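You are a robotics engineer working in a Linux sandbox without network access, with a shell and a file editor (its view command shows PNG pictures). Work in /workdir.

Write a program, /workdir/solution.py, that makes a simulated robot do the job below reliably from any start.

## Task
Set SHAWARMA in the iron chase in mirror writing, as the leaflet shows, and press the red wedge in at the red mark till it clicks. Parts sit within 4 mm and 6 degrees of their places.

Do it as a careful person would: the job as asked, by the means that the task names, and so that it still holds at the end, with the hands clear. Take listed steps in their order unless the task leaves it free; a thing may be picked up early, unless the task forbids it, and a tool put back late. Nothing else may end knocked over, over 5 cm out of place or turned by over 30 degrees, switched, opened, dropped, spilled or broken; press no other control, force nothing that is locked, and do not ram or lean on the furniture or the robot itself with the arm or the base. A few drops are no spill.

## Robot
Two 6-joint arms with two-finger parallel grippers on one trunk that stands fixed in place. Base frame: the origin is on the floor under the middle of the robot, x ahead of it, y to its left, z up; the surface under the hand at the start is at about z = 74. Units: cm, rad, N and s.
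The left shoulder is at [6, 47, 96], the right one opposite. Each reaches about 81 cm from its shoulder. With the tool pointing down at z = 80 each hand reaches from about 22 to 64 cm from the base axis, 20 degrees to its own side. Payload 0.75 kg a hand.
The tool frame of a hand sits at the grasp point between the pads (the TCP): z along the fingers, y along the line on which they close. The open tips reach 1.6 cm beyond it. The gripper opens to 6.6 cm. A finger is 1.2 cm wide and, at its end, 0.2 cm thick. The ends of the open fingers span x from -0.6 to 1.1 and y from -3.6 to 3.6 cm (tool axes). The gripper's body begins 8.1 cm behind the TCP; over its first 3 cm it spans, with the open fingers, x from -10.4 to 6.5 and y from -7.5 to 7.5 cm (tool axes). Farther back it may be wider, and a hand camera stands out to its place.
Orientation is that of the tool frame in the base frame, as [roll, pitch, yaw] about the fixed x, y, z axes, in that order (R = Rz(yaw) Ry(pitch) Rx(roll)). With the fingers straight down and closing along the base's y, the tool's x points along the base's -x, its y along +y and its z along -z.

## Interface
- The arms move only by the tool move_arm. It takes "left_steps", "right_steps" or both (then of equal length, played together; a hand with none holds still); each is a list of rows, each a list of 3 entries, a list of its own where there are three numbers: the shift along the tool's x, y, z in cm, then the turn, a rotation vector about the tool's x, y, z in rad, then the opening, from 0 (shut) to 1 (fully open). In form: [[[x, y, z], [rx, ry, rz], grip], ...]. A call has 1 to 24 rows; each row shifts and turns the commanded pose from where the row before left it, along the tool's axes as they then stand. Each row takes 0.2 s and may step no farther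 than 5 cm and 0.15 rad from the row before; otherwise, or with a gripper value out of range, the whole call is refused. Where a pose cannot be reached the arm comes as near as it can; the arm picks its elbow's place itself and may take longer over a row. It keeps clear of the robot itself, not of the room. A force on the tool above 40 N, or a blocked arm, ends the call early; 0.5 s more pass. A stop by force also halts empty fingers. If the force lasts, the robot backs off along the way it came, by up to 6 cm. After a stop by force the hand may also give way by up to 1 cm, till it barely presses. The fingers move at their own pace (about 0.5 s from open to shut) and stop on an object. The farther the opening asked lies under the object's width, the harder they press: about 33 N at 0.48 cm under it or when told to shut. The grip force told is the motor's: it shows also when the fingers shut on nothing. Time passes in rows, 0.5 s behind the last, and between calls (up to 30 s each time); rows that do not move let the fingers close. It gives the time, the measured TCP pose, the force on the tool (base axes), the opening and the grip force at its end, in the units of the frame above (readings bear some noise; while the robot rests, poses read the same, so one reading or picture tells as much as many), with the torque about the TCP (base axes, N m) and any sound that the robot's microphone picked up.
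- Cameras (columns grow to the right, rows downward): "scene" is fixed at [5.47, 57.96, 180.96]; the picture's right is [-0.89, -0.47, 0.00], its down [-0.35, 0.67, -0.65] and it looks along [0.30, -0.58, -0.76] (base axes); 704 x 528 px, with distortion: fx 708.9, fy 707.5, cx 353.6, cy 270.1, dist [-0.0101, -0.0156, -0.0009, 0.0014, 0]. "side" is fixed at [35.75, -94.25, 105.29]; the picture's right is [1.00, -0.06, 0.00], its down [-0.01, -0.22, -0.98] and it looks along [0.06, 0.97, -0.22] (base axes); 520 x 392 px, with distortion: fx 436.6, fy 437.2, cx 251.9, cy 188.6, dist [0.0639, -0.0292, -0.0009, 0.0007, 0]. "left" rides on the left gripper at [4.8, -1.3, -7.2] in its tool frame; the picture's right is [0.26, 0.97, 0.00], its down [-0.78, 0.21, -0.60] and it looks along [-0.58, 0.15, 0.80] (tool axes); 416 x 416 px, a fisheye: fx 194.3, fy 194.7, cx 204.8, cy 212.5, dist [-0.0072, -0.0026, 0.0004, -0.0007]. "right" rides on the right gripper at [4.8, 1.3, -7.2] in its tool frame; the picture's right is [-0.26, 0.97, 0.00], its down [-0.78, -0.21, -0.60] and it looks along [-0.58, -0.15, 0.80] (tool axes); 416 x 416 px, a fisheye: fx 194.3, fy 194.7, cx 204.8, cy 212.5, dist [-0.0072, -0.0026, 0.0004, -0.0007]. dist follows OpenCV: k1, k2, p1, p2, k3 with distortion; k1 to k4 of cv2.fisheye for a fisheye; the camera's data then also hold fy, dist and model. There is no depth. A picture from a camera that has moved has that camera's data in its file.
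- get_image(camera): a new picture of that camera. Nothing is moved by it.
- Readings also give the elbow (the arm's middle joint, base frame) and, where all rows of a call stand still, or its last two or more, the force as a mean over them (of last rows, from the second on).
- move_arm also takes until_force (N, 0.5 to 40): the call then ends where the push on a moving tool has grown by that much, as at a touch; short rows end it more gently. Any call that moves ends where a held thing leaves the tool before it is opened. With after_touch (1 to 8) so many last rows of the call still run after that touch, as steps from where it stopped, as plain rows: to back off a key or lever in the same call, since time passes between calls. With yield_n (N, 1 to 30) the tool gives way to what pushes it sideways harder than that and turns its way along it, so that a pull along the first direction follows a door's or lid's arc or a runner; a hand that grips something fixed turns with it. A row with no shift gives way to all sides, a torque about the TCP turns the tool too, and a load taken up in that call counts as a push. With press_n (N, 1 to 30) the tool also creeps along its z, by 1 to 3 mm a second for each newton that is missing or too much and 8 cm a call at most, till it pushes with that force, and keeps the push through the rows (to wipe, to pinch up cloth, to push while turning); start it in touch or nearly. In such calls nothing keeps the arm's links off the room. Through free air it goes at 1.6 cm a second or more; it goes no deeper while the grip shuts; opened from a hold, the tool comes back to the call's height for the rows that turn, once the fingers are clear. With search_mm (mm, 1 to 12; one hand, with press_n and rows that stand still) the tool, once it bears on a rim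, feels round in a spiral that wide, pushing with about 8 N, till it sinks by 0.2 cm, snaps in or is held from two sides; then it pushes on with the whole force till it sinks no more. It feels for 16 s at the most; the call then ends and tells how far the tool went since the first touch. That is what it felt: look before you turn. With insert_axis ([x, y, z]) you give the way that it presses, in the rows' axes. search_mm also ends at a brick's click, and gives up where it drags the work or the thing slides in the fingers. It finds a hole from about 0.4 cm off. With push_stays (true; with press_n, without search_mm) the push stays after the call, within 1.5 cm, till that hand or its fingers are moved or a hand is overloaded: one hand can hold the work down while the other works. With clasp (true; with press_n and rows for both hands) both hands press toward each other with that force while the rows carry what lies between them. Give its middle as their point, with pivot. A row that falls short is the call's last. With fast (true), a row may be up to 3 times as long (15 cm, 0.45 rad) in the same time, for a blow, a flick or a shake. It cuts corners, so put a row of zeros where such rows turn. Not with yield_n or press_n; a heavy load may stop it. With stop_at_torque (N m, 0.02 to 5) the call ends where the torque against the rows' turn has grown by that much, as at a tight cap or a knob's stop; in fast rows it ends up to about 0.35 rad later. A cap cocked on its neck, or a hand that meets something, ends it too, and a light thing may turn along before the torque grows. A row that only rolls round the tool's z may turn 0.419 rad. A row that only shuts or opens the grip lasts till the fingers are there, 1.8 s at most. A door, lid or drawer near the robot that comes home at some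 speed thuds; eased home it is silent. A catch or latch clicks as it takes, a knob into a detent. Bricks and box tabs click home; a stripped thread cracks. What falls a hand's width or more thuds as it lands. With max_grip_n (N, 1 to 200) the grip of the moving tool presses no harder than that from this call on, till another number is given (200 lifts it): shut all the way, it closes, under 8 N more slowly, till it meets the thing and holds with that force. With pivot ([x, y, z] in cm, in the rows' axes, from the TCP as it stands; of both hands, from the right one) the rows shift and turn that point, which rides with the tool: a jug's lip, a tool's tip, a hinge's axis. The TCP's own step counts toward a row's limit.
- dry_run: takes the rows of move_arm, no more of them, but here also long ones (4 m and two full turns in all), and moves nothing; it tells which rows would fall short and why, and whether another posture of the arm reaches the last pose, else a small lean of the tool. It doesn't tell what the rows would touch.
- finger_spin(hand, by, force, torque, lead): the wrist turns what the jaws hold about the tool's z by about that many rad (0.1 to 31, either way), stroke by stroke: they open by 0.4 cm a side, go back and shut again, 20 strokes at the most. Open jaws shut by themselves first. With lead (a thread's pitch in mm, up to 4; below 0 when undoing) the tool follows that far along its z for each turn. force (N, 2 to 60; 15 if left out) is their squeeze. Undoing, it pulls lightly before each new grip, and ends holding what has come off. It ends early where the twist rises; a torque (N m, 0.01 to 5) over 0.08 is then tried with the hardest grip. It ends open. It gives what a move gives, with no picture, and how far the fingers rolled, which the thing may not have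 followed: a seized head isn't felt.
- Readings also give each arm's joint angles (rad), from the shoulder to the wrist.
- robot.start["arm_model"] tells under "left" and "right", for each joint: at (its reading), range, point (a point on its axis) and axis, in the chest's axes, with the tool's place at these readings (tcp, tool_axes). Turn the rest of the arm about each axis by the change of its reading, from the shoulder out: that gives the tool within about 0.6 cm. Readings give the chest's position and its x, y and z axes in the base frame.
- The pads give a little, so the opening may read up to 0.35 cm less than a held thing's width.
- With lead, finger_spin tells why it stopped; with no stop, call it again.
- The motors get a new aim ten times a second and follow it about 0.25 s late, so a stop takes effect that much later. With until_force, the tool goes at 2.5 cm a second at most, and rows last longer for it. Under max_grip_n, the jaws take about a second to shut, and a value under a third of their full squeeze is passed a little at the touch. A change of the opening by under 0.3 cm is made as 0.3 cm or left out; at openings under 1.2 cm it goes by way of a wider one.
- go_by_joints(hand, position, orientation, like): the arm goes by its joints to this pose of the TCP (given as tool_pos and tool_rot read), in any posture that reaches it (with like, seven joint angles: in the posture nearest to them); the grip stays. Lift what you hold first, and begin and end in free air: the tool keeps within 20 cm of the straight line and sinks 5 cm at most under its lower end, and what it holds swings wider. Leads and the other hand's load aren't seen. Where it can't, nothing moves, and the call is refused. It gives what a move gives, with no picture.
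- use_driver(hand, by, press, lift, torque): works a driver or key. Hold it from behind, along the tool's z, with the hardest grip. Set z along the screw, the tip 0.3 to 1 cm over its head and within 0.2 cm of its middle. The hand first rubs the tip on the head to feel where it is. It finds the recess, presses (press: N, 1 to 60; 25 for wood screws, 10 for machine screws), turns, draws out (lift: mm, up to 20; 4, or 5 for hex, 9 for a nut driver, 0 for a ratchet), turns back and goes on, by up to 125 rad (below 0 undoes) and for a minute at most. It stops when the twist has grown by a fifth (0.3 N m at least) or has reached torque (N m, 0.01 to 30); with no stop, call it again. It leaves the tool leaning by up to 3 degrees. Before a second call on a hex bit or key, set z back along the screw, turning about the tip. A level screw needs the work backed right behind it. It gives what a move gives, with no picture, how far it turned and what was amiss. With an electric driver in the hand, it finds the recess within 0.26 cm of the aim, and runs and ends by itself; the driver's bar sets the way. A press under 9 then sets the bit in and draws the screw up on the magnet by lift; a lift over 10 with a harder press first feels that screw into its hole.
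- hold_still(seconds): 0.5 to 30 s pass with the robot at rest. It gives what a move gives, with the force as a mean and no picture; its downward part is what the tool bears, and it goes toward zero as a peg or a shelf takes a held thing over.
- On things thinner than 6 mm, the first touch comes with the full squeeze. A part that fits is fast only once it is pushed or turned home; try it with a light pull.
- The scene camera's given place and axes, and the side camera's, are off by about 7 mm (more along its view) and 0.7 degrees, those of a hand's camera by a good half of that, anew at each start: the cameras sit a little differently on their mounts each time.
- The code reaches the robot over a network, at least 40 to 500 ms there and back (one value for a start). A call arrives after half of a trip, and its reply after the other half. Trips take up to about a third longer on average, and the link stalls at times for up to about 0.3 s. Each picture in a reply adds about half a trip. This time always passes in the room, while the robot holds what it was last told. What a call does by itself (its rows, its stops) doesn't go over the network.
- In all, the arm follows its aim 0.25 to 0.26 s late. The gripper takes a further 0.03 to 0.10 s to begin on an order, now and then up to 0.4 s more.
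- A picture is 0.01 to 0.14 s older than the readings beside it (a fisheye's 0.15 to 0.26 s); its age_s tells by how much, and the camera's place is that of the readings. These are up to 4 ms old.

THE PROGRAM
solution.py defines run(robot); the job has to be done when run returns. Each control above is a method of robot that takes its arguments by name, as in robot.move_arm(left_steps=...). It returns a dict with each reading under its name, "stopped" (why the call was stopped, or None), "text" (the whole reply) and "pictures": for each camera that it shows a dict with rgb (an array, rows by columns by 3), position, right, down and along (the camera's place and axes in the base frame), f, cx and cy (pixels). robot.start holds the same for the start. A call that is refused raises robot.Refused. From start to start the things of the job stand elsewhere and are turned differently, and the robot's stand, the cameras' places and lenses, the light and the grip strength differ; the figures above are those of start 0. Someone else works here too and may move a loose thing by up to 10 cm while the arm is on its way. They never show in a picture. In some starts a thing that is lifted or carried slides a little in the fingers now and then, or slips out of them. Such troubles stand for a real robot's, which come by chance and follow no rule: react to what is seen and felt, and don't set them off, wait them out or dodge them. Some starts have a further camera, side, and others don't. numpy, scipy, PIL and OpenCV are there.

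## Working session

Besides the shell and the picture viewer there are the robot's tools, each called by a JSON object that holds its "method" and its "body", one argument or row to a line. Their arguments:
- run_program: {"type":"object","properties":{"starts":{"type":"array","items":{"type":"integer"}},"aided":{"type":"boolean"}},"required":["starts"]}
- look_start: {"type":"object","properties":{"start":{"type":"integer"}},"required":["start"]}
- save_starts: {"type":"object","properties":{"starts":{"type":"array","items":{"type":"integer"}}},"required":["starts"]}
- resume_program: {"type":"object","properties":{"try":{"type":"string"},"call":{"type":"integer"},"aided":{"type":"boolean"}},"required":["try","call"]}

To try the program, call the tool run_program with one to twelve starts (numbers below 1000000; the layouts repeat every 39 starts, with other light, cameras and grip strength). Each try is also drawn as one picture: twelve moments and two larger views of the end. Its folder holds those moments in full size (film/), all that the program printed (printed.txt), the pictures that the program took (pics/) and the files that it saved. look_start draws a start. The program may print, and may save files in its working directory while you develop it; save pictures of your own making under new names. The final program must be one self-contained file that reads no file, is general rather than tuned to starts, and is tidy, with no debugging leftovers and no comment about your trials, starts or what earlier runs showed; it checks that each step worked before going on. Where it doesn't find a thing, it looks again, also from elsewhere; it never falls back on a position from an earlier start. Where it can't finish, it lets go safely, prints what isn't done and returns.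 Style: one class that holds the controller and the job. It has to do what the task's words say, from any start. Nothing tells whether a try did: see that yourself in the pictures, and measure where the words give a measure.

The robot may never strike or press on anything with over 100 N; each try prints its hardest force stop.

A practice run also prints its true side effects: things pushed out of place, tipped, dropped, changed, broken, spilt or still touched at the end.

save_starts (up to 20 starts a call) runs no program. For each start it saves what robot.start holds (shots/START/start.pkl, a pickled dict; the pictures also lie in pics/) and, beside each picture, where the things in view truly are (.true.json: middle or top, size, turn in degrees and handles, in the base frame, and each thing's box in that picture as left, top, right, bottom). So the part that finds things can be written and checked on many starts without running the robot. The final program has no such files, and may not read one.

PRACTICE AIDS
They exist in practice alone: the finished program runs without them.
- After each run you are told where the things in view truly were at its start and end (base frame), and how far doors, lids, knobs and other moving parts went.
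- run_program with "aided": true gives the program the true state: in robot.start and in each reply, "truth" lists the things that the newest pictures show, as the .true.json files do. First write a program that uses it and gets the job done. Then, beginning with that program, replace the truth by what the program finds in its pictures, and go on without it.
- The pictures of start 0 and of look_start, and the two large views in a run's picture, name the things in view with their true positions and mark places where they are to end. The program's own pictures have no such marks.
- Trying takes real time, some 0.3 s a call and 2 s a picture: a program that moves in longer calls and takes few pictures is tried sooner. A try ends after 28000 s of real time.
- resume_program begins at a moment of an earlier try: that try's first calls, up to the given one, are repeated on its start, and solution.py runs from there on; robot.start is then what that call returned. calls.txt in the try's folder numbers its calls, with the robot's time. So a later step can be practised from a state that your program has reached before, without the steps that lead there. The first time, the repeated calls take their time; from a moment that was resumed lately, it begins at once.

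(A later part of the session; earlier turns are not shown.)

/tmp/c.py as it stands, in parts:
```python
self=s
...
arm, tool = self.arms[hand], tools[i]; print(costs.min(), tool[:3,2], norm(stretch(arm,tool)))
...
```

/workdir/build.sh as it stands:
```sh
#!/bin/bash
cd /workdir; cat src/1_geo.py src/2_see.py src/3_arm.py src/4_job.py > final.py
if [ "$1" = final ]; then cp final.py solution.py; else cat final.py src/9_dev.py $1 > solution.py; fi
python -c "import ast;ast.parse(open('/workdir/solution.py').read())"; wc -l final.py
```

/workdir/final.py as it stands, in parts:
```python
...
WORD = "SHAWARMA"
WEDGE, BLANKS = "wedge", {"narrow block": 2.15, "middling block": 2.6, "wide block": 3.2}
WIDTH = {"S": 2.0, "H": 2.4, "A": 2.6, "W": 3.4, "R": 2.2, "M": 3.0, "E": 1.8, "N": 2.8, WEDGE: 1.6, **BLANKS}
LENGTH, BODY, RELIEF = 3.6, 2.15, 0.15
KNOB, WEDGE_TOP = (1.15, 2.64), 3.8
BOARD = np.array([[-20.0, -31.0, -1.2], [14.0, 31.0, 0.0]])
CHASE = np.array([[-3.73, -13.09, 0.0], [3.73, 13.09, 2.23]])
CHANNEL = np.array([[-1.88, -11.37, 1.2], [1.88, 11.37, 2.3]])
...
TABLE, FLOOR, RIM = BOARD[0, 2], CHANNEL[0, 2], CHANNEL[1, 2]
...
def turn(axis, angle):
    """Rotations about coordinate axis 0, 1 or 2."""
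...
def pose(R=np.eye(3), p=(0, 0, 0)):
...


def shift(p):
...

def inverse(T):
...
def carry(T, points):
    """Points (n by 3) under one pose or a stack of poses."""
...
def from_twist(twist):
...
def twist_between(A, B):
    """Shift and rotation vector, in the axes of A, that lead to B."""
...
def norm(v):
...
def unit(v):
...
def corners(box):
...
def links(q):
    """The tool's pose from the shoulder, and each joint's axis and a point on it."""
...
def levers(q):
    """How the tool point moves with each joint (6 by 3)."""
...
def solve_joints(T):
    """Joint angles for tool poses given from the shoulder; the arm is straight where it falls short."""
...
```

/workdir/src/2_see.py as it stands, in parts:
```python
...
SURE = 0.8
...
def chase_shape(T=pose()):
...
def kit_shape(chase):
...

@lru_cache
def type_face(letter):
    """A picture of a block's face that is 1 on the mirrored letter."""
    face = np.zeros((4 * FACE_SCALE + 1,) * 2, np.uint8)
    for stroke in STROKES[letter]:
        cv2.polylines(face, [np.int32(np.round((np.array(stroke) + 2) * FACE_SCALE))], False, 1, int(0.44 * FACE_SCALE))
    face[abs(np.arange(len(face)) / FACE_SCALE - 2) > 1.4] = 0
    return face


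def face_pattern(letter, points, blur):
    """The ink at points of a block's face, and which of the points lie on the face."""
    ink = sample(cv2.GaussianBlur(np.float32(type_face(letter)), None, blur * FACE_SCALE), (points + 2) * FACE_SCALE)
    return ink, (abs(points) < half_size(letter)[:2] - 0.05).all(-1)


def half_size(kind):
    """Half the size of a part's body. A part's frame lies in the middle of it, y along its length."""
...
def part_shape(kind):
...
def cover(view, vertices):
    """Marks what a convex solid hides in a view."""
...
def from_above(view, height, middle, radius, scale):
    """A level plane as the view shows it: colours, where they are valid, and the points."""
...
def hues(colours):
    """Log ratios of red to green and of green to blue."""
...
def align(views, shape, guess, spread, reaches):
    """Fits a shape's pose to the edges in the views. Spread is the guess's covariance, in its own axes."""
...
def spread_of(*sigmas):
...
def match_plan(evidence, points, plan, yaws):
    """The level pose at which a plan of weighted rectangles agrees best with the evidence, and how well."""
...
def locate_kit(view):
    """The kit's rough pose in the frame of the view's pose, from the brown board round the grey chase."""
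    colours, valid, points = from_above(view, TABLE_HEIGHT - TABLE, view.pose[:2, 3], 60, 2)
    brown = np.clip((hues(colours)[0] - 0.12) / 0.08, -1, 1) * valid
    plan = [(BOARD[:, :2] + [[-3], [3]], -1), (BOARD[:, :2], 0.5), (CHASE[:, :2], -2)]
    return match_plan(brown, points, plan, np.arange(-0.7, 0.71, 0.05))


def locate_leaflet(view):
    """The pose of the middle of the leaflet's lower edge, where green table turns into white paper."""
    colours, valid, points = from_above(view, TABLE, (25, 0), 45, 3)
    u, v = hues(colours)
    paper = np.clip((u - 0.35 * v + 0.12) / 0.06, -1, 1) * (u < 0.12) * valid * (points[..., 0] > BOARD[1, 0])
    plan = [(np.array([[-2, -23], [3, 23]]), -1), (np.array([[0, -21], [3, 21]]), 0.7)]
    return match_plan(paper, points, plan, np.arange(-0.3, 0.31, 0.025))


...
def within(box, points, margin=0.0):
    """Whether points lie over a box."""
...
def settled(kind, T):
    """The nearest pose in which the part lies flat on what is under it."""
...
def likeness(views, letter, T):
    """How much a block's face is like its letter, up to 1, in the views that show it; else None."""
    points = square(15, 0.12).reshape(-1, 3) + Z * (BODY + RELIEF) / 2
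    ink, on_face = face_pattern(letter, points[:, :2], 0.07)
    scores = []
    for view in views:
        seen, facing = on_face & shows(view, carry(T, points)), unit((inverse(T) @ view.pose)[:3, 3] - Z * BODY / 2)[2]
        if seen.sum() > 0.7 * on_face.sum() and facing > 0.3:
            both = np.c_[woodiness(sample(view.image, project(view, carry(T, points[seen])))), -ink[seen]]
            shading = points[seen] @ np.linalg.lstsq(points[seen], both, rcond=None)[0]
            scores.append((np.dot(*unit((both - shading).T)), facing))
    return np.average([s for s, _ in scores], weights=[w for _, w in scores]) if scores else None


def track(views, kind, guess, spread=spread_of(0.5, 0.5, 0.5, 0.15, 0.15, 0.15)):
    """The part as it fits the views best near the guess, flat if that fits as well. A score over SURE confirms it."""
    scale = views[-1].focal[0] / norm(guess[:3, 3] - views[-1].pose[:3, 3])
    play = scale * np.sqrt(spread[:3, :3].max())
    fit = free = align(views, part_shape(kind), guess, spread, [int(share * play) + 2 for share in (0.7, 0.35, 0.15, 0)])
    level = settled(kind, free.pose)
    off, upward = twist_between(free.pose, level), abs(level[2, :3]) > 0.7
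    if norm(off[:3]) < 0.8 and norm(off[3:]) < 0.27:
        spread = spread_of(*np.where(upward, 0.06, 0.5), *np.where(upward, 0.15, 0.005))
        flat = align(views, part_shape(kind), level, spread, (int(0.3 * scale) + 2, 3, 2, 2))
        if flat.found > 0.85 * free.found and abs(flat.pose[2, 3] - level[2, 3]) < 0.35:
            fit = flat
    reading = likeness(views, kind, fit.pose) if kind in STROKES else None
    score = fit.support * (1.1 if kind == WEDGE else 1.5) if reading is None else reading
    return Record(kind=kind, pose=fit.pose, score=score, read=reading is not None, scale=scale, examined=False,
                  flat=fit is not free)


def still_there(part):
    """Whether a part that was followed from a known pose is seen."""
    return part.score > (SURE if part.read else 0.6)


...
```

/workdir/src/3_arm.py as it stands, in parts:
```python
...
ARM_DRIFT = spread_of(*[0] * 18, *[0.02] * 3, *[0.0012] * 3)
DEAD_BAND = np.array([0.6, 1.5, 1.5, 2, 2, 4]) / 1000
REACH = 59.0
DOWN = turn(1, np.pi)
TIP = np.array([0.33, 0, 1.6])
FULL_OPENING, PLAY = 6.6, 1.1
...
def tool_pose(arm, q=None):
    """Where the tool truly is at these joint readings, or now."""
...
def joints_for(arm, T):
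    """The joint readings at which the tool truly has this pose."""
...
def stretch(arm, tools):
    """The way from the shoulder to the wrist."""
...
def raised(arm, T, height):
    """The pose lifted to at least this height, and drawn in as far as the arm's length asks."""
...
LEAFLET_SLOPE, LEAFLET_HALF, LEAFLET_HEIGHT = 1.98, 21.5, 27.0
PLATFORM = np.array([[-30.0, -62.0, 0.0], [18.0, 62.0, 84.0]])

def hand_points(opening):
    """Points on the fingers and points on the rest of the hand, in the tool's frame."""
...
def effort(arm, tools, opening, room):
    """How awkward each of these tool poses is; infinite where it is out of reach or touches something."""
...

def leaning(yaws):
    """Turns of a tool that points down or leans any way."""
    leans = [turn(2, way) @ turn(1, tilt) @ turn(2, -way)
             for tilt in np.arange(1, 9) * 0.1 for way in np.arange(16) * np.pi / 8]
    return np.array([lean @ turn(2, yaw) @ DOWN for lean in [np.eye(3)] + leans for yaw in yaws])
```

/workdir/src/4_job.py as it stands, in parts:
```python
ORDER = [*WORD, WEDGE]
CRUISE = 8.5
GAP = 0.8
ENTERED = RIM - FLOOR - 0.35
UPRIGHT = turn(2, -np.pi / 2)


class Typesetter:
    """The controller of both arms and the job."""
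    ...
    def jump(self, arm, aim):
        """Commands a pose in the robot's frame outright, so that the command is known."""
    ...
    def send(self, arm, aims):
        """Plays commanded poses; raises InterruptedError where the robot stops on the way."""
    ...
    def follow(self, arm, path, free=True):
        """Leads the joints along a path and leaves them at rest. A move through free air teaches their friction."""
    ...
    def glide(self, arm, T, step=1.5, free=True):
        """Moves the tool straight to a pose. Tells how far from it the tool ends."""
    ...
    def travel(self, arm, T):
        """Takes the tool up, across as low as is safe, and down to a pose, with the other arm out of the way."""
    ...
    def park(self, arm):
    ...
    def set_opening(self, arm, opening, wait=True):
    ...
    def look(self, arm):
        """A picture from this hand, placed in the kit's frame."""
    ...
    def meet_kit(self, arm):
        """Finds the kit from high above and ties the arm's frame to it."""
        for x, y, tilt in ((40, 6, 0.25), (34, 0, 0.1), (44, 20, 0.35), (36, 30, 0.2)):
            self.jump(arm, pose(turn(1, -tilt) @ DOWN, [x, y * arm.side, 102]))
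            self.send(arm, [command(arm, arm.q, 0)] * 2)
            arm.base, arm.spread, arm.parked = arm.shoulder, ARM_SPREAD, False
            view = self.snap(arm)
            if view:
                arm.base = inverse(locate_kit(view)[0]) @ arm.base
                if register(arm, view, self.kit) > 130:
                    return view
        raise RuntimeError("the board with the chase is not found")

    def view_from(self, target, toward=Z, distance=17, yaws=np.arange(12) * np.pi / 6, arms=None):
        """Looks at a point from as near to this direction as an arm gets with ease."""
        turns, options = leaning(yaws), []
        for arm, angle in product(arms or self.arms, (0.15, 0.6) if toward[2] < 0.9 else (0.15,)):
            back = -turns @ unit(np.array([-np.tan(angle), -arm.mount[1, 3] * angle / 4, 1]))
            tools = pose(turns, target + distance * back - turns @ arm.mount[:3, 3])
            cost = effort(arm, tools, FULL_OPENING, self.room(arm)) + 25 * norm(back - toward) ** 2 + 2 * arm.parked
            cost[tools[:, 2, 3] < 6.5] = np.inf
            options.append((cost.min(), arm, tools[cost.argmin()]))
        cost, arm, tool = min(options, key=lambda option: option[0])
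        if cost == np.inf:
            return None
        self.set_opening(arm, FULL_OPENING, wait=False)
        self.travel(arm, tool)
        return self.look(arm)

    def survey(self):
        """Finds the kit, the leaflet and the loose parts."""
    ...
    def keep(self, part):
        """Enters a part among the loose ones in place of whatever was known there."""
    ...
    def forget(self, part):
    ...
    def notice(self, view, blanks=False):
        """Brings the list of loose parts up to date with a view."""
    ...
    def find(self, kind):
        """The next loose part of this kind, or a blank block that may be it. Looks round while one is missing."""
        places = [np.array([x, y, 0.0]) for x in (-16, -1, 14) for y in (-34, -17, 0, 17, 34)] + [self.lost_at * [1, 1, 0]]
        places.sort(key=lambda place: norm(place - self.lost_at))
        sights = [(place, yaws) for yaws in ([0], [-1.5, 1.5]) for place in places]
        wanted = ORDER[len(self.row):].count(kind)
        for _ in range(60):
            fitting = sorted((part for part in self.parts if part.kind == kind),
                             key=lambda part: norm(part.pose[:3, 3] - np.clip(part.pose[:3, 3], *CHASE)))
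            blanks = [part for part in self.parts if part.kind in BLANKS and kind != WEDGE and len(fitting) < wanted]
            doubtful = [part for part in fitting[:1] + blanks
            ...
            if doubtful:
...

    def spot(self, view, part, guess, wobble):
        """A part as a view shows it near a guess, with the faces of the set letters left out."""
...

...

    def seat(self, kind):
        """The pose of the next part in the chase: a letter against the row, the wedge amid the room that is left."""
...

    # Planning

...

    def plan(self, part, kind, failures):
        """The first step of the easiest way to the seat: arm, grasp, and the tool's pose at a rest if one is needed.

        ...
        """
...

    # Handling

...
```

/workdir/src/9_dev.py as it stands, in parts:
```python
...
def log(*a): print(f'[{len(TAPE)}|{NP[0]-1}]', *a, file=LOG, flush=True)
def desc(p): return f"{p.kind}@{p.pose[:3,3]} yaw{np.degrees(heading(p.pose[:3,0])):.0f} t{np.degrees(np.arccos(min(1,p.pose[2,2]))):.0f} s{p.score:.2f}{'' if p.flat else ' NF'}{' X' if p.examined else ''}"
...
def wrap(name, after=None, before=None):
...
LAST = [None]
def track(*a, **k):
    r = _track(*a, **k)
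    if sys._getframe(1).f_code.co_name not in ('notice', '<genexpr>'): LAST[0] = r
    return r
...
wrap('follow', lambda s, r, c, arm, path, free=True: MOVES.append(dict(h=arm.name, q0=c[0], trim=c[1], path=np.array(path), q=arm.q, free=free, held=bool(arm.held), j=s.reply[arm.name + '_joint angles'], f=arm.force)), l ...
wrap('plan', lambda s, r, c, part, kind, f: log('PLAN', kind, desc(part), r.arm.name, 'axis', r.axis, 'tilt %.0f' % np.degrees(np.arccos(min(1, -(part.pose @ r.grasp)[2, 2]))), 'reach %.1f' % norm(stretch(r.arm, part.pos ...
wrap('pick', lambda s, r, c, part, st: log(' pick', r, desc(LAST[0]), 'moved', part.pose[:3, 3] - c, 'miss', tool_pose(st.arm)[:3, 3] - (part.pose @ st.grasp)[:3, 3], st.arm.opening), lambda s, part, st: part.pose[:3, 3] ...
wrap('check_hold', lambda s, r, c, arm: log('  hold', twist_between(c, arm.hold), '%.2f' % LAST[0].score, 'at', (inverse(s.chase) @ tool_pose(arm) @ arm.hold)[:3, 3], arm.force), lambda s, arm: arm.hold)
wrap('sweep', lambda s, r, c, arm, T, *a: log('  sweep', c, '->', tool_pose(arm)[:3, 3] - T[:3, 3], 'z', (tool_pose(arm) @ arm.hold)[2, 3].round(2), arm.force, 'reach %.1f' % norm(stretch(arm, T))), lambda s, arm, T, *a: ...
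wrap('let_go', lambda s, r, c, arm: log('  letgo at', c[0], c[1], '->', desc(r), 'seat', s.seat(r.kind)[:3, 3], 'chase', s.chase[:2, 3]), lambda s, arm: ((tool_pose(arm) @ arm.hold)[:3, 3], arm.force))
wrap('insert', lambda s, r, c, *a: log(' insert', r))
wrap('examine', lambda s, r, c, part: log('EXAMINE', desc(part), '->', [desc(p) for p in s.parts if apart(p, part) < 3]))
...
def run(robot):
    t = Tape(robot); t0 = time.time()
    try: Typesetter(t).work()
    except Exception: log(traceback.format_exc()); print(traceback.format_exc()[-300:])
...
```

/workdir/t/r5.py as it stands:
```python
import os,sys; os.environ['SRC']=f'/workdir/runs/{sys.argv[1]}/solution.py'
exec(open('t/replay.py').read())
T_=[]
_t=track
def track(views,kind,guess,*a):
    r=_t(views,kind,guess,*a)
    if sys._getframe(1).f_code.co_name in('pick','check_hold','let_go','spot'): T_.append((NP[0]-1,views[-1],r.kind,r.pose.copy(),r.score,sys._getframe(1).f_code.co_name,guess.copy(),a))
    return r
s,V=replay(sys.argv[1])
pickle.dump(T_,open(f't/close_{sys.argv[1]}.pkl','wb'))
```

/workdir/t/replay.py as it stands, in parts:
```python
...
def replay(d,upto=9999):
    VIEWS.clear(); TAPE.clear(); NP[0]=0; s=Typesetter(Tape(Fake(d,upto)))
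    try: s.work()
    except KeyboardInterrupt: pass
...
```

```bash
cd /workdir; python - <<'E'
s=open('src/2_see.py').read()
s=s.replace("and facing > 0.3:","and facing > 0.42:")
s=s.replace('''    return Record(kind=kind, pose=fit.pose, score=score, read=reading is not None, scale=scale, examined=False,
                  flat=fit is not free)


def still_there(part):
    """Whether a part that was followed from a known pose is seen."""
    return part.score > (SURE if part.read else 0.6)
''','''    return Record(kind=kind, pose=fit.pose, score=score, read=reading is not None, scale=scale, examined=False,
                  flat=fit is not free, likely=score > SURE or score > 0.6 and fit.support > 0.55)
''')
s=s.replace('''def locate_leaflet(view):''','''def locate_chase(view):
    """The rough pose of the grey chase on the brown board."""
    colours, valid, points = from_above(view, RIM, (0, 0), 32, 3)
    grey = np.clip((0.12 - hues(colours)[0]) / 0.08, -1, 1) * valid * within(BOARD, points, -2)
    plan = [(CHASE[:, :2] + [[-2], [2]], -0.6), (CHASE[:, :2], 1), (CHANNEL[:, :2], 0)]
    return shift(-RIM * Z) @ match_plan(grey, points, plan, np.arange(-0.7, 0.71, 0.04))[0]


def locate_leaflet(view):''')
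s=s.replace("    return match_plan(brown, points, plan, np.arange(-0.7, 0.71, 0.05))\n","    return match_plan(brown, points, plan, np.arange(-0.7, 0.71, 0.05))[0]\n")
open('src/2_see.py','w').write(s)

s=open('src/3_arm.py').read()
old=s[s.index("@lru_cache\ndef grasps("):s.index("def leaning(")]
new='''@lru_cache
def grasps(kind, back, roll=0.0):
    """Tool poses in a part's frame by closing axis (x, y), angle round it and side; the tips end back from its middle."""
    turns = np.array([[[turn(2, onto) @ turn(1, angle) @ turn(2, side) @ turn(0, roll) for side in (0, np.pi)]
                       for angle in np.arange(72) * np.pi / 36] for onto in (np.pi / 2, 0)])
    return pose(turns, Z * (0.15 if kind == WEDGE else 0)) @ shift(-TIP - back * Z)


def grasp_efforts(arms, kind, poses, room, manner=MANNERS[0]):
    """The effort of each grasp on a part, by arm, pose of the part, closing axis, angle and side."""
    tools = np.array(poses)[:, None, None, None] @ grasps(kind, manner.back, manner.roll)
    return np.array([np.stack([effort(arm, tools[:, axis], 2 * half_size(kind)[axis] + PLAY, room) + 0.5 * (axis == 0)
                               for axis in (0, 1)], 1) for arm in arms]) + manner.cost


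'''
s=s.replace(old,new)
s=s.replace('''PLATFORM = np''','''MANNERS = [Record(back=back, roll=roll, cost=cost)
           for back, roll, cost in ((0.15, 0, 0), (0.5, 0, 4), (0.75, 0, 12), (0.3, 0.3, 16), (0.3, -0.3, 16))]
PLATFORM = np''')
s=s.replace('''DEAD_BAND =''','''COMPLIANCE = 0.01 / np.array([100, 157, 200, 40, 40, 20])
DEAD_BAND =''')
open('src/3_arm.py','w').write(s)

s=open('src/4_job.py').read()
s=s.replace("inverse(locate_kit(view)[0])","inverse(locate_kit(view))")
s=s.replace('''        self.set_opening(arm, FULL_OPENING, wait=False)
        self.travel(arm, tool)
        return self.look(arm)''','''        if not arm.held:
            self.set_opening(arm, FULL_OPENING, wait=False)
        self.travel(arm, tool)
        return self.look(arm)''')
s=s.replace('''                             key=lambda part: norm(part.pose[:3, 3] - np.clip(part.pose[:3, 3], *CHASE)))''','''                             key=lambda part: (not self.on_chase(part), norm(part.pose[:3, 3] - self.lost_at)))''')
old=s[s.index("    def spot("):s.index("    # Planning")]
new='''    def spot(self, view, part):
        """A known part as a view shows it, with the faces of the other set letters left out."""
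        view = Record(**{**vars(view), "clear": view.clear.copy()})
        for other in self.row:
            if other is not part:
                cover(view, carry(other.pose, corners([half_size(other.kind) * [-1, -1, 1], half_size(other.kind)])))
        return track([view], part.kind, part.pose, spread_of(*[0.5] * 3, *[0.04 if part.examined else 0.15] * 3))

    def follow_chase(self, view, guess, play):
        """Keeps up with a chase that has shifted, and with the letters in it. Tells whether it is seen."""
        spread = spread_of(play, play / 2, 1e-3, 1e-4, 1e-4, play / 20)
        fit = align([view], chase_shape(), guess, spread, (int(6 + 8 * play), 5, 3, 2))
        seen = fit.found > 30 and fit.support > 0.45
        if seen:
            for part in self.row:
                part.pose = fit.pose @ inverse(self.chase) @ part.pose
            self.chase, self.kit = fit.pose, kit_shape(fit.pose)
        return seen

    def find_chase(self, arm):
        """Looks for the chase from high above."""
        for yaw in (0, 1.5, -1.5):
            view = self.view_from(self.chase[:3, 3], Z, 26, [yaw], [arm])
            if view and self.follow_chase(view, locate_chase(view), 1.0):
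                return
        raise InterruptedError("the chase is not seen")

    def on_chase(self, part):
        return within(CHANNEL, (inverse(self.chase) @ part.pose)[:3, 3], 1.0)

    def seats(self, index):
        """The right poses of a part in the chase: a letter against the row, the wedge in the room that is left."""
        kind, end = ORDER[index], CHANNEL[0, 1] + sum(WIDTH[kind] for kind in ORDER[:index])
        middle = (end + CHANNEL[1, 1]) / 2 + 0.1 if kind == WEDGE else end + WIDTH[kind] / 2
        yaws = np.array([-1, 1] if kind in SAME_WHEN_TURNED else [-1]) * np.pi / 2
        return self.chase @ pose(turn(2, yaws), [0, middle, FLOOR + BODY / 2])

    def sits(self, part, index):
        offs = [twist_between(seat, part.pose) for seat in self.seats(index)]
        return part.likely and any(norm(off[:3]) < 0.35 and norm(off[3:]) < (0.2 if part.kind == WEDGE else 0.09)
                                   for off in offs)

    def check_row(self):
        """Looks the row over and cuts it back to the first part that no view shows in its seat."""
        view = None
        for index, part in enumerate(self.row):
            yaws = [1.5, -1.5, 0]
            while not (view and self.sits(self.spot(view, part), index)):
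                if not yaws:
                    self.row, self.parts, self.lost_at = self.row[:index], self.parts + self.row[index + 1:], part.pose[:3, 3]
                    return
                view = self.view_from(part.pose[:3, 3] * [1, 0.7, 1], Z, 18, [yaws.pop()])

'''
s=s.replace(old,new)
old=s[s.index("    def plan("):s.index("    # Handling")]
new='''    def plan(self, part, failures):
        """The first step of the easiest way to the seat: arm, grasp, and the tool's pose at a rest if one is needed.

        A part that is not yet due goes to a rest. The more often it has failed, the more the grasp is varied.
        """
        room, seats = self.room(self.arms[0], without=part), shift(0.8 * Z) @ self.seats(len(self.row))
        picking = np.array([grasp_efforts(self.arms, part.kind, [part.pose], room, manner) for manner in MANNERS])
        seating = grasp_efforts(self.arms, part.kind, seats, room)
        seating[:, :, 0] = np.inf
        onward = seating + (0 if part.kind == ORDER[len(self.row)] else np.inf)
        if (picking + onward).min() > 7:
            rests = self.rests(part, room)
            leaving = grasp_efforts(self.arms, part.kind, rests, room)
            tippings = np.arange(-4, 5) * (part.kind != WEDGE)
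            arrivals = np.array([np.roll(leaving, -steps, 3) + 0.6 * abs(steps) for steps in tippings])
            remaining = seating.min(1, keepdims=True)
            for _ in range(3):
                resting = arrivals.min(0) + 6 + (leaving + remaining).min((0, 2, 3, 4), keepdims=True)
                remaining = np.minimum(remaining, resting.min(1, keepdims=True))
            onward = np.concatenate([onward, resting], 1)
        total = picking + onward + 0.5 * np.reshape([arm.parked for arm in self.arms], (2, 1, 1, 1, 1))
        total += 2 * max(0, failures - 1) * np.random.default_rng(failures).random((len(MANNERS), 2, 1, 2, 1, 2))
        if total.min() == np.inf:
            self.forget(part)
            raise InterruptedError(f"no grasp reaches the {part.kind}")
        manner, hand, goal, axis, angle, side = np.unravel_index(total.argmin(), total.shape)
        manner = MANNERS[manner]
        holds = grasps(part.kind, manner.back)[axis, :, side]
        step = Record(arm=self.arms[hand], grasp=grasps(part.kind, manner.back, manner.roll)[axis, angle, side],
                      hold=inverse(holds[angle]), span=2 * half_size(part.kind)[axis], seat=goal, rest=None)
        if goal >= len(seats):
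            angle += tippings[arrivals[:, hand, goal - len(seats), axis, angle, side].argmin()]
            step.rest = rests[goal - len(seats)] @ holds[angle % len(holds)]
        return step

'''
s=s.replace(old,new)
old=s[s.index("    # Handling"):]
new='''    # Handling. A step that fails raises InterruptedError.

    def pick(self, part, step):
        """Takes the part after two last looks at it."""
        arm, across = step.arm, (part.pose @ step.grasp)[:3, 1]
        up = unit(Z - across * across[2])
        above = up * ((part_shape(part.kind).vertices @ part.pose[:3, :3].T @ up).max() + 1.0)
        self.set_opening(arm, FULL_OPENING, wait=False)
        self.travel(arm, raised(arm, shift(above + 3.5 * Z) @ part.pose @ step.grasp, 0))
        for offset in (above, 0 * Z):
            view = self.look(arm)
            seen = self.spot(view, part)
            if not seen.likely:
                self.forget(part)
                self.notice(view)
                raise InterruptedError(f"the {part.kind} is not where it was")
            if part.flat:
                seen.pose[:3, :3] = settled(part.kind, seen.pose)[:3, :3]
            part.pose = seen.pose
            self.set_opening(arm, step.span + PLAY, wait=False)
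            miss = self.glide(arm, shift(offset) @ part.pose @ step.grasp, free=offset.any())
        for _ in range(2):
            if norm(miss) > 0.25:
                miss = self.glide(arm, part.pose @ step.grasp, free=False)
        if norm(miss) < 0.5:
            self.set_opening(arm, 0)
        self.forget(part)
        if not -0.5 < arm.opening - step.span < 0.25:
            self.set_opening(arm, max(step.span, arm.opening) + PLAY)
            raise InterruptedError(f"the fingers have missed the {part.kind}")
        arm.held, arm.hold = part, step.hold

    def check_hold(self, arm, view):
        """Learns from a view how the part sits in the fingers. Tells whether it is seen there."""
        across = abs(arm.hold[1, :3]) > 0.7
        seen = max((track([view], arm.held.kind, tool_pose(arm) @ arm.hold,
                          spread_of(*np.where(across, 0.01, play), *np.where(across, play / 4, 0.002)))
                    for play in (0.4, 0.9)), key=merit)
        if seen.likely:
            arm.hold = inverse(tool_pose(arm)) @ seen.pose
        return seen.likely

    def let_go(self, arm):
        """Opens the hand, draws it up and gives the part as it is then seen."""
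        part, arm.held = arm.held, None
        part.pose, part.examined = settled(part.kind, tool_pose(arm) @ arm.hold), False
        self.lost_at = part.pose[:3, 3]
        self.set_opening(arm, arm.opening + PLAY)
        self.glide(arm, raised(arm, shift(3 * Z) @ tool_pose(arm), CRUISE))
        self.set_opening(arm, FULL_OPENING)
        return self.spot(self.look(arm), part)

    def put_down(self, arm, tool):
        """Sets the held part on the board with the tool in about this pose."""
        self.travel(arm, raised(arm, shift(3 * Z) @ tool, 0))
        self.check_hold(arm, self.look(arm))
        lowest = carry(tool @ arm.hold, part_shape(arm.held.kind).vertices)[:, 2].min()
        self.glide(arm, shift(-lowest * Z) @ tool, 1.0, free=False)
        part = self.let_go(arm)
        if part.likely:
            self.keep(part)

    def insert(self, arm, seat):
        """Lowers the held part into the channel and slides it up to the row."""
        kind, index = arm.held.kind, len(self.row)
        gap = 0 if kind == WEDGE else GAP

        def tool_at(y, z):
            return shift(self.chase[:3, :3] @ [0, y, z]) @ self.seats(index)[seat] @ inverse(arm.hold)

        def off_seat():
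            return (tool_pose(arm) - tool_at(0, 0))[:3, 3] @ self.chase[:3, :3]

        for width in (0.25, 0.4, 0.55):
            self.travel(arm, raised(arm, tool_at(gap, BODY + 1.2), 0))
            view = self.look(arm)
            if not self.follow_chase(view, self.chase, 0.1):
                self.find_chase(arm)
                raise InterruptedError("the chase has moved")
            seen = self.check_hold(arm, view)
            lift = max(0, RIM - carry(tool_at(0, 0), hand_points(arm.opening)[0])[:, 2].min())
            if not seen or lift > ENTERED - 0.25:
                raise InterruptedError(f"the {kind} sits badly in the fingers")
            self.glide(arm, tool_at(gap, lift), 0.5, free=False)
            if off_seat()[2] > ENTERED:
                self.sweep(arm, tool_at(gap, lift - 0.3), off_seat()[0], width)
            if off_seat()[2] < ENTERED:
                break
        else:
            raise InterruptedError(f"the {kind} does not enter the channel")
        for beyond in (0.3, 0.55):
            if gap and off_seat()[1] > 0:
                self.glide(arm, tool_at(-beyond, lift - 0.3), 0.3, free=False)
        part = self.let_go(arm)
        if not self.sits(part, index):
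            raise InterruptedError(f"the {kind} does not sit well")
        part.pose = settled(kind, part.pose)
        self.row.append(part)

    def sweep(self, arm, tool, aside, width):
        """Leans a part lightly on the rim and turns the waist to and fro, so that the part slides into the channel."""
        rate = (arm.base[:3, :3] @ levers(arm.q)[0]) @ self.chase[:3, 0]
        swing = np.copysign(width, aside)
        shifts = np.interp(np.arange(22), [0, 7, 18, 21], [0, -aside - swing, -aside + swing, -aside])
        self.follow(arm, list(joints_for(arm, tool) + np.outer(np.clip(shifts / rate, -0.03, 0.03), np.eye(6)[0])), free=False)

    def press(self, arm, tool):
        """Lands the shut fingers on the wedge and pushes down harder and harder. Tells whether it clicks."""
        along, aim = self.chase[:3, 1], tool
        for _ in range(4):
            self.glide(arm, shift(Z) @ aim)
            self.glide(arm, aim, 0.5, free=False)
            landed = tool_pose(arm)[:3, 3]
            if abs((landed - tool[:3, 3]) @ along) < 0.15:
                break
            aim = shift(0.7 * (tool[:3, 3] - landed) * [1, 1, 0]) @ aim
        resting, clicked, leaned = arm.aim, False, 0.0
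        for force in range(4, 25, 2):
            q = solve_joints(inverse(arm.shoulder) @ resting) - force * COMPLIANCE * levers(arm.q)[:, 2]
            self.send(arm, [shift(-leaned * along @ arm.base[:3, :3]) @ arm.shoulder @ links(q)[0]] * 3)
            clicked = any(sound in self.reply["text"].partition("heard:")[2] for sound in ("snap", "click"))
            drift = tool_pose(arm)[:3, 3] - landed
            leaned += drift @ along
            log("press", force, landed - tool[:3, 3], drift, self.reply.get(arm.name + "_mean force"), tool[:3, 2], norm(stretch(arm, tool)))
            if clicked or norm(drift) > 0.8:
                break
        self.send(arm, [arm.aim @ from_twist(share * twist_between(arm.aim, resting)) for share in (0.3, 0.6, 1)])
        self.glide(arm, shift(2 * Z) @ tool, free=False)
        return clicked

    def recover(self):
        """After a mishap: draws the working hand up, learns its command anew, and puts down what it still holds."""
        for arm in self.arms:
            if arm.parked:
                continue
            if arm.held:
                self.lost_at = tool_pose(arm)[:3, 3]
            self.glide(arm, raised(arm, shift(2 * Z) @ tool_pose(arm), CRUISE), free=False)
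            self.jump(arm, arm.aim)
            if arm.held and arm.opening > 1:
                arm.held.pose = tool_pose(arm) @ arm.hold
                room = self.room(arm)
                tools = self.rests(arm.held, room) @ inverse(arm.hold)
                self.put_down(arm, tools[effort(arm, tools, arm.opening + PLAY, room).argmin()])
            arm.held = None

    # The job

    def set_part(self, kind):
        """Clears the chase and brings one part to its seat, by way of rests where a single grasp does not do."""
        failures, upset = 0, False
        for _ in range(24):
            try:
                if upset:
                    self.recover()
                    upset = False
                part = self.find(kind)
                part = next((other for other in self.parts if other.kind != kind and self.on_chase(other)), part)
                step = self.plan(part, failures)
                self.pick(part, step)
                if step.rest is None:
                    return self.insert(step.arm, step.seat)
                self.put_down(step.arm, step.rest)
            except (InterruptedError, self.robot.Refused) as trouble:
                print(f"While setting the {kind}: {trouble}")
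                failures, upset = failures + 1, True
        raise RuntimeError(f"the {kind} could not be set")

    def lock(self):
        """Presses the wedge home. Tells whether it clicks."""
        wedge = self.row[-1]
        tools = wedge.pose @ pose(leaning([-np.pi / 2, np.pi / 2]), (WEDGE_TOP - BODY / 2) * Z) @ shift(-TIP)
        costs = np.array([effort(arm, tools, 0, self.room(arm, without=wedge)) for arm in self.arms])
        if costs.min() == np.inf:
            raise RuntimeError("the wedge is out of reach")
        hand, lean = np.unravel_index(costs.argmin(), costs.shape)
        arm = self.arms[hand]
        try:
            self.travel(arm, raised(arm, shift(2 * Z) @ tools[lean], 0))
            self.look(arm)
            self.set_opening(arm, 0)
            return self.press(arm, tools[lean])
        except InterruptedError as trouble:
            print(f"While pressing the wedge: {trouble}")
            self.recover()
            return False

    def work(self):
        self.survey()
        for _ in range(6):
            for kind in WORD[len(self.row):]:
                self.set_part(kind)
            self.check_row()
            if len(self.row) == len(WORD):
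                self.set_part(WEDGE)
            if len(self.row) == len(ORDER) and self.lock():
                return
        raise RuntimeError("the wedge does not click")

    def withdraw(self):
        """Lets go of everything and takes both hands clear."""
        for _ in range(3):
            try:
                self.recover()
                for arm in self.arms:
                    if not arm.parked:
                        self.park(arm)
                return
            except (InterruptedError, self.robot.Refused) as trouble:
                print(f"While withdrawing: {trouble}")

    def run(self):
        try:
            self.work()
            print(f"{WORD} is set and the wedge has clicked home.")
        except (RuntimeError, InterruptedError, self.robot.Refused) as trouble:
            print(f"Stopped, as {trouble}. Not set: {', '.join(ORDER[len(self.row):]) or 'nothing'}. "
                  "The wedge is not pressed home.")
        self.withdraw()


def robot_frame(arm):
    return arm.base @ inverse(arm.shoulder)


def parking(arm):
    return pose(DOWN, [31, 50 * arm.side, 98])


def run(robot):
    Typesetter(robot).run()
'''
s=s.replace(old,new)
s=s.replace("ENTERED = RIM - FLOOR - 0.35\nUPRIGHT = turn(2, -np.pi / 2)\n","ENTERED = RIM - FLOOR - 0.3\nSAME_WHEN_TURNED = (\"S\", \"H\", WEDGE)\n")
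open('src/4_job.py','w').write(s)
d=open('src/9_dev.py').read()
d=d.replace("wrap('plan', lambda s, r, c, part, kind, f: log('PLAN', kind, desc(part), r.arm.name, 'axis', r.axis,","wrap('plan', lambda s, r, c, part, f: log('PLAN', ORDER[len(s.row)], desc(part), r.arm.name, 'span', r.span, 'back %.2f' % (r.hold[2, 3] - 1.6), 'roll %.1f' % twist_between(r.grasp, inverse(r.hold))[3],")
d=d.replace("wrap('check_hold', lambda s, r, c, arm: log('  hold', twist","wrap('check_hold', lambda s, r, c, arm, v: log('  hold', r, twist").replace("arm.force), lambda s, arm: arm.hold)","arm.force), lambda s, arm, v: arm.hold)")
d=d.replace("s.seat(r.kind)[:3, 3]","s.seats(len(s.row))[0, :3, 3]")
d=d.replace("not in ('notice', '<genexpr>'): LAST[0] = r","== 'spot' or sys._getframe(2).f_code.co_name == 'check_hold': LAST[0] = r")
d=d.replace("try: Typesetter(t).work()","try: Typesetter(t).run()")
d=d.replace("wrap('insert', lambda s, r, c, *a: log(' insert', r))","wrap('insert')\nwrap('check_row', lambda s, r, c: log('CHECKROW', len(s.row)))\nwrap('find_chase', lambda s, r, c, a: log('FINDCHASE', s.chase[:2, 3]))")
open('src/9_dev.py','w').write(d)
E
sed -i 's/try: s.work()/try: s.run() if hasattr(s,"run") else s.work()/' t/replay.py
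sed -i "s/if sys._getframe(1).f_code.co_name in('pick','check_hold','let_go','spot')/if sys._getframe(1).f_code.co_name=='spot' or sys._getframe(2).f_code.co_name=='check_hold'/" t/r5.py
./build.sh
```

```text
1333 final.py
```

{"method": "run_program", "body": {
  "starts": [0,27,34,37,9,26],
  "aided": true
}}

```text
start 0: the program ran to its end; ended at 781 s after 355 calls; force stops 0; side effects: none; picture: runs/015_start0/film.png
truly, at the start (base frame, cm): letter s block middle [41.9, 17.4, 76.3], turned -65.0 degrees; letter h block middle [35.2, -21.3, 76.3], turned 10.0 degrees; letter a block middle [59.6, -40.7, 75.8], turned -12.0 degrees; letter w block middle [62.8, -12.5, 76.3], turned 0.0 degrees; letter a block middle [39.9, -2.6, 76.3], turned -97.0 degrees; letter r block middle [50.5, -41.1, 75.1], turned -126.0 degrees; letter m block middle [36.0, -31.5, 76.3], turned 55.0 degrees; letter a block middle [46.3, 5.9, 76.3], turned -34.0 degrees; red wedge middle [55.4, -34.7, 77.1], turned 142.0 degrees; letter e block middle [40.5, -8.0, 76.3], turned -85.0 degrees; type kit board middle [50.5, -8.0, 74.6], turned -90.0 degrees; iron chase middle [53.5, -8.0, 76.3], turned -90.0 degrees; letter n block middle [58.0, 18.0, 76.3], turned -97.0 degrees
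truly, at the end (base frame, cm): letter s block middle [53.5, -18.4, 77.5], turned -90.0 degrees; letter h block middle [53.5, -16.2, 77.5], turned 90.0 degrees; letter a block middle [53.5, 0.2, 77.5], turned -91.0 degrees; letter w block middle [53.5, -10.7, 77.5], turned -90.0 degrees; letter a block middle [53.5, -13.7, 77.5], turned -90.0 degrees; letter r block middle [53.5, -5.3, 77.5], turned -90.0 degrees; letter m block middle [53.5, -2.7, 77.5], turned -90.0 degrees; letter a block middle [53.5, -7.7, 77.5], turned -90.0 degrees; red wedge middle [53.5, 2.5, 78.3], turned -89.0 degrees; blue tape gun middle [49.9, 52.9, 76.9], turned 10.0 degrees; order carton right bottom flap middle [39.5, 81.0, 74.4], turned to -0.0 degrees (shut 90.0, open 0.0); order carton back bottom flap middle [39.1, 84.5, 75.1], turned to 0.0 degrees (shut 90.0, open 0.0); address label middle [68.0, 66.5, 81.5], turned -90.0 degrees
truly, parts that move: order carton right bottom flap turns from 90 (shut) to 0 (open) degrees: -0 at the start, -0 to -0 on the way, -0 at the end; order carton back bottom flap turns from 90 (shut) to 0 (open) degrees: 0 at the start, 0 to 0 on the way, 0 at the end; order carton right wall turns from 90 (shut) to 0 (open) degrees: 2 at the start, 2 to 2 on the way, 2 at the end
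While setting the wedge: the wedge is not where it was
While setting the wedge: the wedge is not where it was
SHAWARMA is set and the wedge has clicked home.

start 27: the program ran to its end; ended at 1114 s after 400 calls; force stops 0; side effects: none; picture: runs/015_start27/film.png
truly, at the start (base frame, cm): letter s block middle [29.7, 35.9, 75.0], turned -34.0 degrees; letter h block middle [55.1, -20.1, 76.3], turned 162.0 degrees; letter a block middle [51.7, 7.5, 76.3], turned -163.0 degrees; letter w block middle [35.8, 18.4, 76.3], turned 54.0 degrees; letter a block middle [28.8, 15.5, 76.3], turned 46.0 degrees; letter r block middle [40.4, -32.7, 75.1], turned 25.0 degrees; letter m block middle [52.0, -12.8, 76.3], turned -80.0 degrees; letter a block middle [39.5, 32.6, 76.3], turned 71.0 degrees; red wedge middle [52.0, -27.5, 77.1], turned 38.0 degrees; letter e block middle [30.5, 2.0, 76.3], turned -85.0 degrees; iron chase middle [43.5, 2.0, 76.3], turned -90.0 degrees; type kit board middle [40.5, 2.0, 74.6], turned -90.0 degrees; letter n block middle [48.0, 28.0, 76.3], turned -97.0 degrees
truly, at the end (base frame, cm): letter s block middle [43.6, -8.4, 77.5], turned -90.0 degrees; letter h block middle [43.5, -6.2, 77.5], turned -90.0 degrees; letter a block middle [43.5, -3.7, 77.5], turned -90.0 degrees; letter w block middle [43.6, -0.7, 77.5], turned -90.0 degrees; letter a block middle [43.6, 2.3, 77.5], turned -90.0 degrees; letter r block middle [31.6, -6.0, 76.3], turned -90.0 degrees; letter m block middle [52.0, -12.8, 76.3], turned -80.0 degrees; letter a block middle [39.5, 32.6, 76.3], turned 71.0 degrees; red wedge middle [52.0, -27.5, 77.1], turned 38.0 degrees; blue tape gun middle [39.9, 62.9, 76.9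], turned 10.0 degrees; letter n block middle [48.0, 28.0, 76.3], turned -97.0 degrees; address label middle [58.0, 76.5, 81.5], turned -90.0 degrees; label feeder middle [60.6, 76.5, 77.7], turned -90.0 degrees
Stopped, as no loose R is found. Not set: R, M, A, wedge. The wedge is not pressed home.

start 34: the program ran to its end; ended at 702 s after 277 calls; force stops 0; side effects: none; picture: runs/015_start34/film.png
truly, at the start (base frame, cm): letter s block middle [52.5, 8.9, 76.3], turned -96.0 degrees; letter h block middle [39.6, -29.3, 76.3], turned 44.0 degrees; letter a block middle [27.2, -25.6, 76.3], turned -100.0 degrees; letter w block middle [43.6, 24.7, 75.8], turned -9.0 degrees; letter a block middle [54.9, -0.5, 76.3], turned -73.0 degrees; letter r block middle [35.9, -11.4, 76.3], turned -94.0 degrees; letter m block middle [35.7, -4.7, 76.3], turned 179.0 degrees; letter a block middle [34.9, 6.8, 76.3], turned 56.0 degrees; red wedge middle [61.5, -11.2, 75.2], turned 2.0 degrees; letter e block middle [30.5, -8.0, 76.3], turned -85.0 degrees; letter n block middle [48.0, 18.0, 76.3], turned -97.0 degrees; iron chase middle [43.5, -8.0, 76.3], turned -90.0 degrees; type kit board middle [40.5, -8.0, 74.6], turned -90.0 degrees; type leaflet middle [72.3, 0.8, 87.3], turned -88.0 degrees
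truly, at the end (base frame, cm): letter s block middle [43.6, -18.4, 77.5], turned -90.0 degrees; letter h block middle [43.5, -16.2, 77.5], turned 90.0 degrees; letter a block middle [43.6, -13.7, 77.5], turned -90.0 degrees; letter w block middle [43.5, -10.7, 77.5], turned -90.0 degrees; letter a block middle [43.5, -7.7, 77.5], turned -90.0 degrees; letter r block middle [43.5, -5.3, 77.5], turned -90.0 degrees; letter m block middle [43.5, -2.7, 77.5], turned -90.0 degrees; letter a block middle [43.5, 0.1, 77.5], turned -90.0 degrees; red wedge middle [43.5, 2.5, 78.3], turned -90.0 degrees; blue tape gun middle [39.9, 52.9, 76.9], turned 10.0 degrees; address label middle [58.0, 66.5, 81.5], turned -90.0 degrees; order carton right wall middle [38.0, 81.0, 74.4], turned to 2.0 degrees (shut 90.0, open 0.0); label feeder middle [60.6, 66.5, 77.7], turned -90.0 degrees; order carton back bottom flap middle [29.1, 84.5, 75.1], turned to 0.0 degrees (shut 90.0, open 0.0); order carton right top flap middle [46.5, 81.0, 74.4], turned to -0.0 degrees (shut 90.0, open 0.0); order carton back wall middle [38.0, 84.5, 75.1], turned to 178.0 degrees (shut 90.0, open 0.0)
truly, parts that move: order carton right bottom flap turns from 90 (shut) to 0 (open) degrees: -0 at the start, -0 to -0 on the way, -0 at the end; order carton right wall turns from 90 (shut) to 0 (open) degrees: 2 at the start, 2 to 2 on the way, 2 at the end; order carton back bottom flap turns from 90 (shut) to 0 (open) degrees: 0 at the start, 0 to 0 on the way, 0 at the end; order carton right top flap turns from 90 (shut) to 0 (open) degrees: -0 at the start, -0 to -0 on the way, -0 at the end; order carton back wall turns from 90 (shut) to 0 (open) degrees: 178 at the start, 178 to 178 on the way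, 178 at the end
While setting the H: the H is not where it was
SHAWARMA is set and the wedge has clicked home.

start 37: the program ran to its end; ended at 1380 s after 557 calls; force stops 0; side effects: none; picture: runs/015_start37/film.png
truly, at the start (base frame, cm): letter s block middle [37.7, 30.3, 75.0], turned -12.0 degrees; letter h block middle [31.6, -27.8, 76.3], turned -87.0 degrees; letter a block middle [55.6, -8.7, 76.3], turned 156.0 degrees; letter w block middle [33.1, 22.8, 76.3], turned 20.0 degrees; letter a block middle [32.3, 3.1, 76.3], turned 37.0 degrees; letter r block middle [46.1, -23.5, 76.3], turned -64.0 degrees; letter m block middle [39.6, 6.5, 76.3], turned 138.0 degrees; letter a block middle [46.6, 27.0, 76.3], turned -80.0 degrees; red wedge middle [56.8, -37.2, 74.8], turned -97.0 degrees; letter e block middle [35.5, -3.0, 76.3], turned -85.0 degrees; iron chase middle [48.5, -3.0, 76.3], turned -90.0 degrees; type kit board middle [45.5, -3.0, 74.6], turned -90.0 degrees; letter n block middle [53.0, 23.0, 76.3], turned -97.0 degrees
truly, at the end (base frame, cm): letter s block middle [48.5, -13.4, 77.5], turned 90.0 degrees; letter h block middle [48.5, -11.2, 77.5], turned 90.0 degrees; letter a block middle [48.5, -8.7, 77.5], turned -90.0 degrees; letter w block middle [48.5, -5.7, 77.5], turned -90.0 degrees; letter a block middle [48.5, -2.7, 77.5], turned -90.0 degrees; letter r block middle [48.5, -0.3, 77.5], turned -90.0 degrees; letter m block middle [48.5, 2.3, 77.5], turned -90.0 degrees; letter a block middle [48.5, 5.1, 77.5], turned -90.0 degrees; red wedge middle [48.5, 7.5, 78.3], turned 91.0 degrees; blue tape gun middle [44.9, 57.9, 76.9], turned 10.0 degrees; letter n block middle [53.0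, 23.0, 76.3], turned -97.0 degrees
truly, parts that move: order carton right bottom flap turns from 90 (shut) to 0 (open) degrees: -0 at the start, -0 to -0 on the way, -0 at the end; order carton right wall turns from 90 (shut) to 0 (open) degrees: 2 at the start, 2 to 2 on the way, 2 at the end; order carton back bottom flap turns from 90 (shut) to 0 (open) degrees: 0 at the start, 0 to 0 on the way, 0 at the end
While setting the W: the W is not where it was
While setting the W: the W is not where it was
While setting the W: the W is not where it was
While setting the W: the W is not where it was
While setting the W: the W is not where it was
While setting the W: the W is not where it was
While setting the W: the W is not where it was
While setting the W: the W is not where it was
While setting the W: the W is not where it was
While setting the W: the W is not where it was
While setting the W: the W is not where it was
While setting the W: the W is not where it was
While setting the W: the W is not where it was
While setting the W: the W is not where it was
While setting the W: the W is not where it was
While setting the W: the W is not where it was
While setting the W: the W sits badly in the fingers
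SHAWARMA is set and the wedge has clicked home.

start 9: the program ran to its end; ended at 652 s after 260 calls; force stops 0; side effects: none; picture: runs/015_start9/film.png
truly, at the start (base frame, cm): letter s block middle [49.5, 0.0, 76.3], turned -174.0 degrees; letter h block middle [20.2, 5.2, 76.3], turned 153.0 degrees; letter a block middle [47.6, -18.0, 76.3], turned -14.0 degrees; letter w block middle [30.2, 15.0, 76.3], turned 80.0 degrees; letter a block middle [20.8, 23.9, 76.3], turned -14.0 degrees; letter r block middle [31.4, -31.7, 76.3], turned -29.0 degrees; letter m block middle [22.8, -20.2, 76.3], turned 73.0 degrees; letter a block middle [21.2, 14.3, 76.3], turned 108.0 degrees; red wedge middle [44.4, -25.7, 77.1], turned -109.0 degrees; iron chase middle [38.5, -3.0, 76.3], turned -90.0 degrees; type kit board middle [35.5, -3.0, 74.6], turned -90.0 degrees; letter e block middle [25.5, -3.0, 76.3], turned -85.0 degrees; letter n block middle [43.0, 23.0, 76.3], turned -97.0 degrees; type leaflet middle [72.5, -12.6, 87.3], turned -90.0 degrees
truly, at the end (base frame, cm): letter s block middle [38.5, -13.4, 77.5], turned -90.0 degrees; letter h block middle [38.5, -11.2, 77.5], turned -90.0 degrees; letter a block middle [38.5, -8.7, 77.5], turned -90.0 degrees; letter w block middle [38.5, -5.7, 77.5], turned -90.0 degrees; letter a block middle [38.5, 5.1, 77.5], turned -90.0 degrees; letter r block middle [38.5, -0.3, 77.5], turned -90.0 degrees; letter m block middle [38.5, 2.3, 77.5], turned -90.0 degrees; letter a block middle [38.5, -2.7, 77.5], turned -90.0 degrees; red wedge middle [38.5, 7.5, 78.3], turned 90.0 degrees; blue tape gun middle [34.9, 57.9, 76.9], turned 10.0 degrees; address label middle [53.0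, 71.5, 81.5], turned -90.0 degrees; letter n block middle [43.0, 23.0, 76.3], turned -97.0 degrees; label feeder middle [55.6, 71.5, 77.7], turned -90.0 degrees; order carton right wall middle [33.0, 86.0, 74.4], turned to 2.0 degrees (shut 90.0, open 0.0); order carton right bottom flap middle [24.5, 86.0, 74.4], turned to -0.0 degrees (shut 90.0, open 0.0); order carton right top flap middle [41.5, 86.0, 74.4], turned to -0.0 degrees (shut 90.0, open 0.0)
truly, parts that move: order carton right wall turns from 90 (shut) to 0 (open) degrees: 2 at the start, 2 to 2 on the way, 2 at the end; order carton right bottom flap turns from 90 (shut) to 0 (open) degrees: -0 at the start, -0 to -0 on the way, -0 at the end; order carton right top flap turns from 90 (shut) to 0 (open) degrees: -0 at the start, -0 to -0 on the way, -0 at the end
While setting the H: the H is not where it was
SHAWARMA is set and the wedge has clicked home.

start 26: the program ran to its end; ended at 1489 s after 531 calls; force stops 0; side effects: none; picture: runs/015_start26/film.png
truly, at the start (base frame, cm): letter s block middle [29.1, 16.9, 76.3], turned 136.0 degrees; letter h block middle [33.9, 23.5, 76.3], turned 170.0 degrees; letter a block middle [27.7, -26.2, 75.1], turned -131.0 degrees; letter w block middle [22.0, 33.6, 76.3], turned 121.0 degrees; letter a block middle [55.4, -4.3, 75.3], turned 22.0 degrees; letter r block middle [34.7, -13.4, 76.3], turned 91.0 degrees; letter m block middle [53.3, -22.1, 76.1], turned 62.0 degrees; letter a block middle [52.1, 5.0, 76.3], turned -76.0 degrees; red wedge middle [43.7, -23.9, 77.1], turned 165.0 degrees; letter e block middle [25.5, 7.0, 76.3], turned -85.0 degrees; iron chase middle [38.5, 7.0, 76.3], turned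 -90.0 degrees; type kit board middle [35.5, 7.0, 74.6], turned -90.0 degrees; letter n block middle [43.0, 33.0, 76.3], turned -97.0 degrees
truly, at the end (base frame, cm): letter s block middle [38.5, -3.4, 77.5], turned -90.0 degrees; letter h block middle [38.5, -1.2, 77.5], turned 90.0 degrees; letter a block middle [38.5, 15.1, 77.5], turned -90.0 degrees; letter w block middle [38.5, 4.3, 77.5], turned -90.0 degrees; letter a block middle [38.5, 1.3, 77.5], turned -90.0 degrees; letter r block middle [38.5, 9.7, 77.5], turned -90.0 degrees; letter m block middle [38.5, 12.3, 77.5], turned -90.0 degrees; letter a block middle [38.5, 7.3, 77.5], turned -90.0 degrees; red wedge middle [38.5, 17.5, 78.3], turned -90.0 degrees; blue tape gun middle [34.9, 67.9, 76.9], turned 10.0 degrees; letter n block middle [43.0, 33.0, 76.3], turned -97.0 degrees
While setting the A: the middling block is not where it was
While setting the A: the A is not where it was
While setting the A: the A is not where it was
While setting the A: the A sits badly in the fingers
While setting the M: the M is not where it was
While setting the M: the M is not where it was
While setting the M: the M is not where it was
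While setting the M: the M is not where it was
While setting the M: the M is not where it was
While setting the M: the M is not where it was
While setting the wedge: the wedge does not sit well
SHAWARMA is set and the wedge has clicked home.
```

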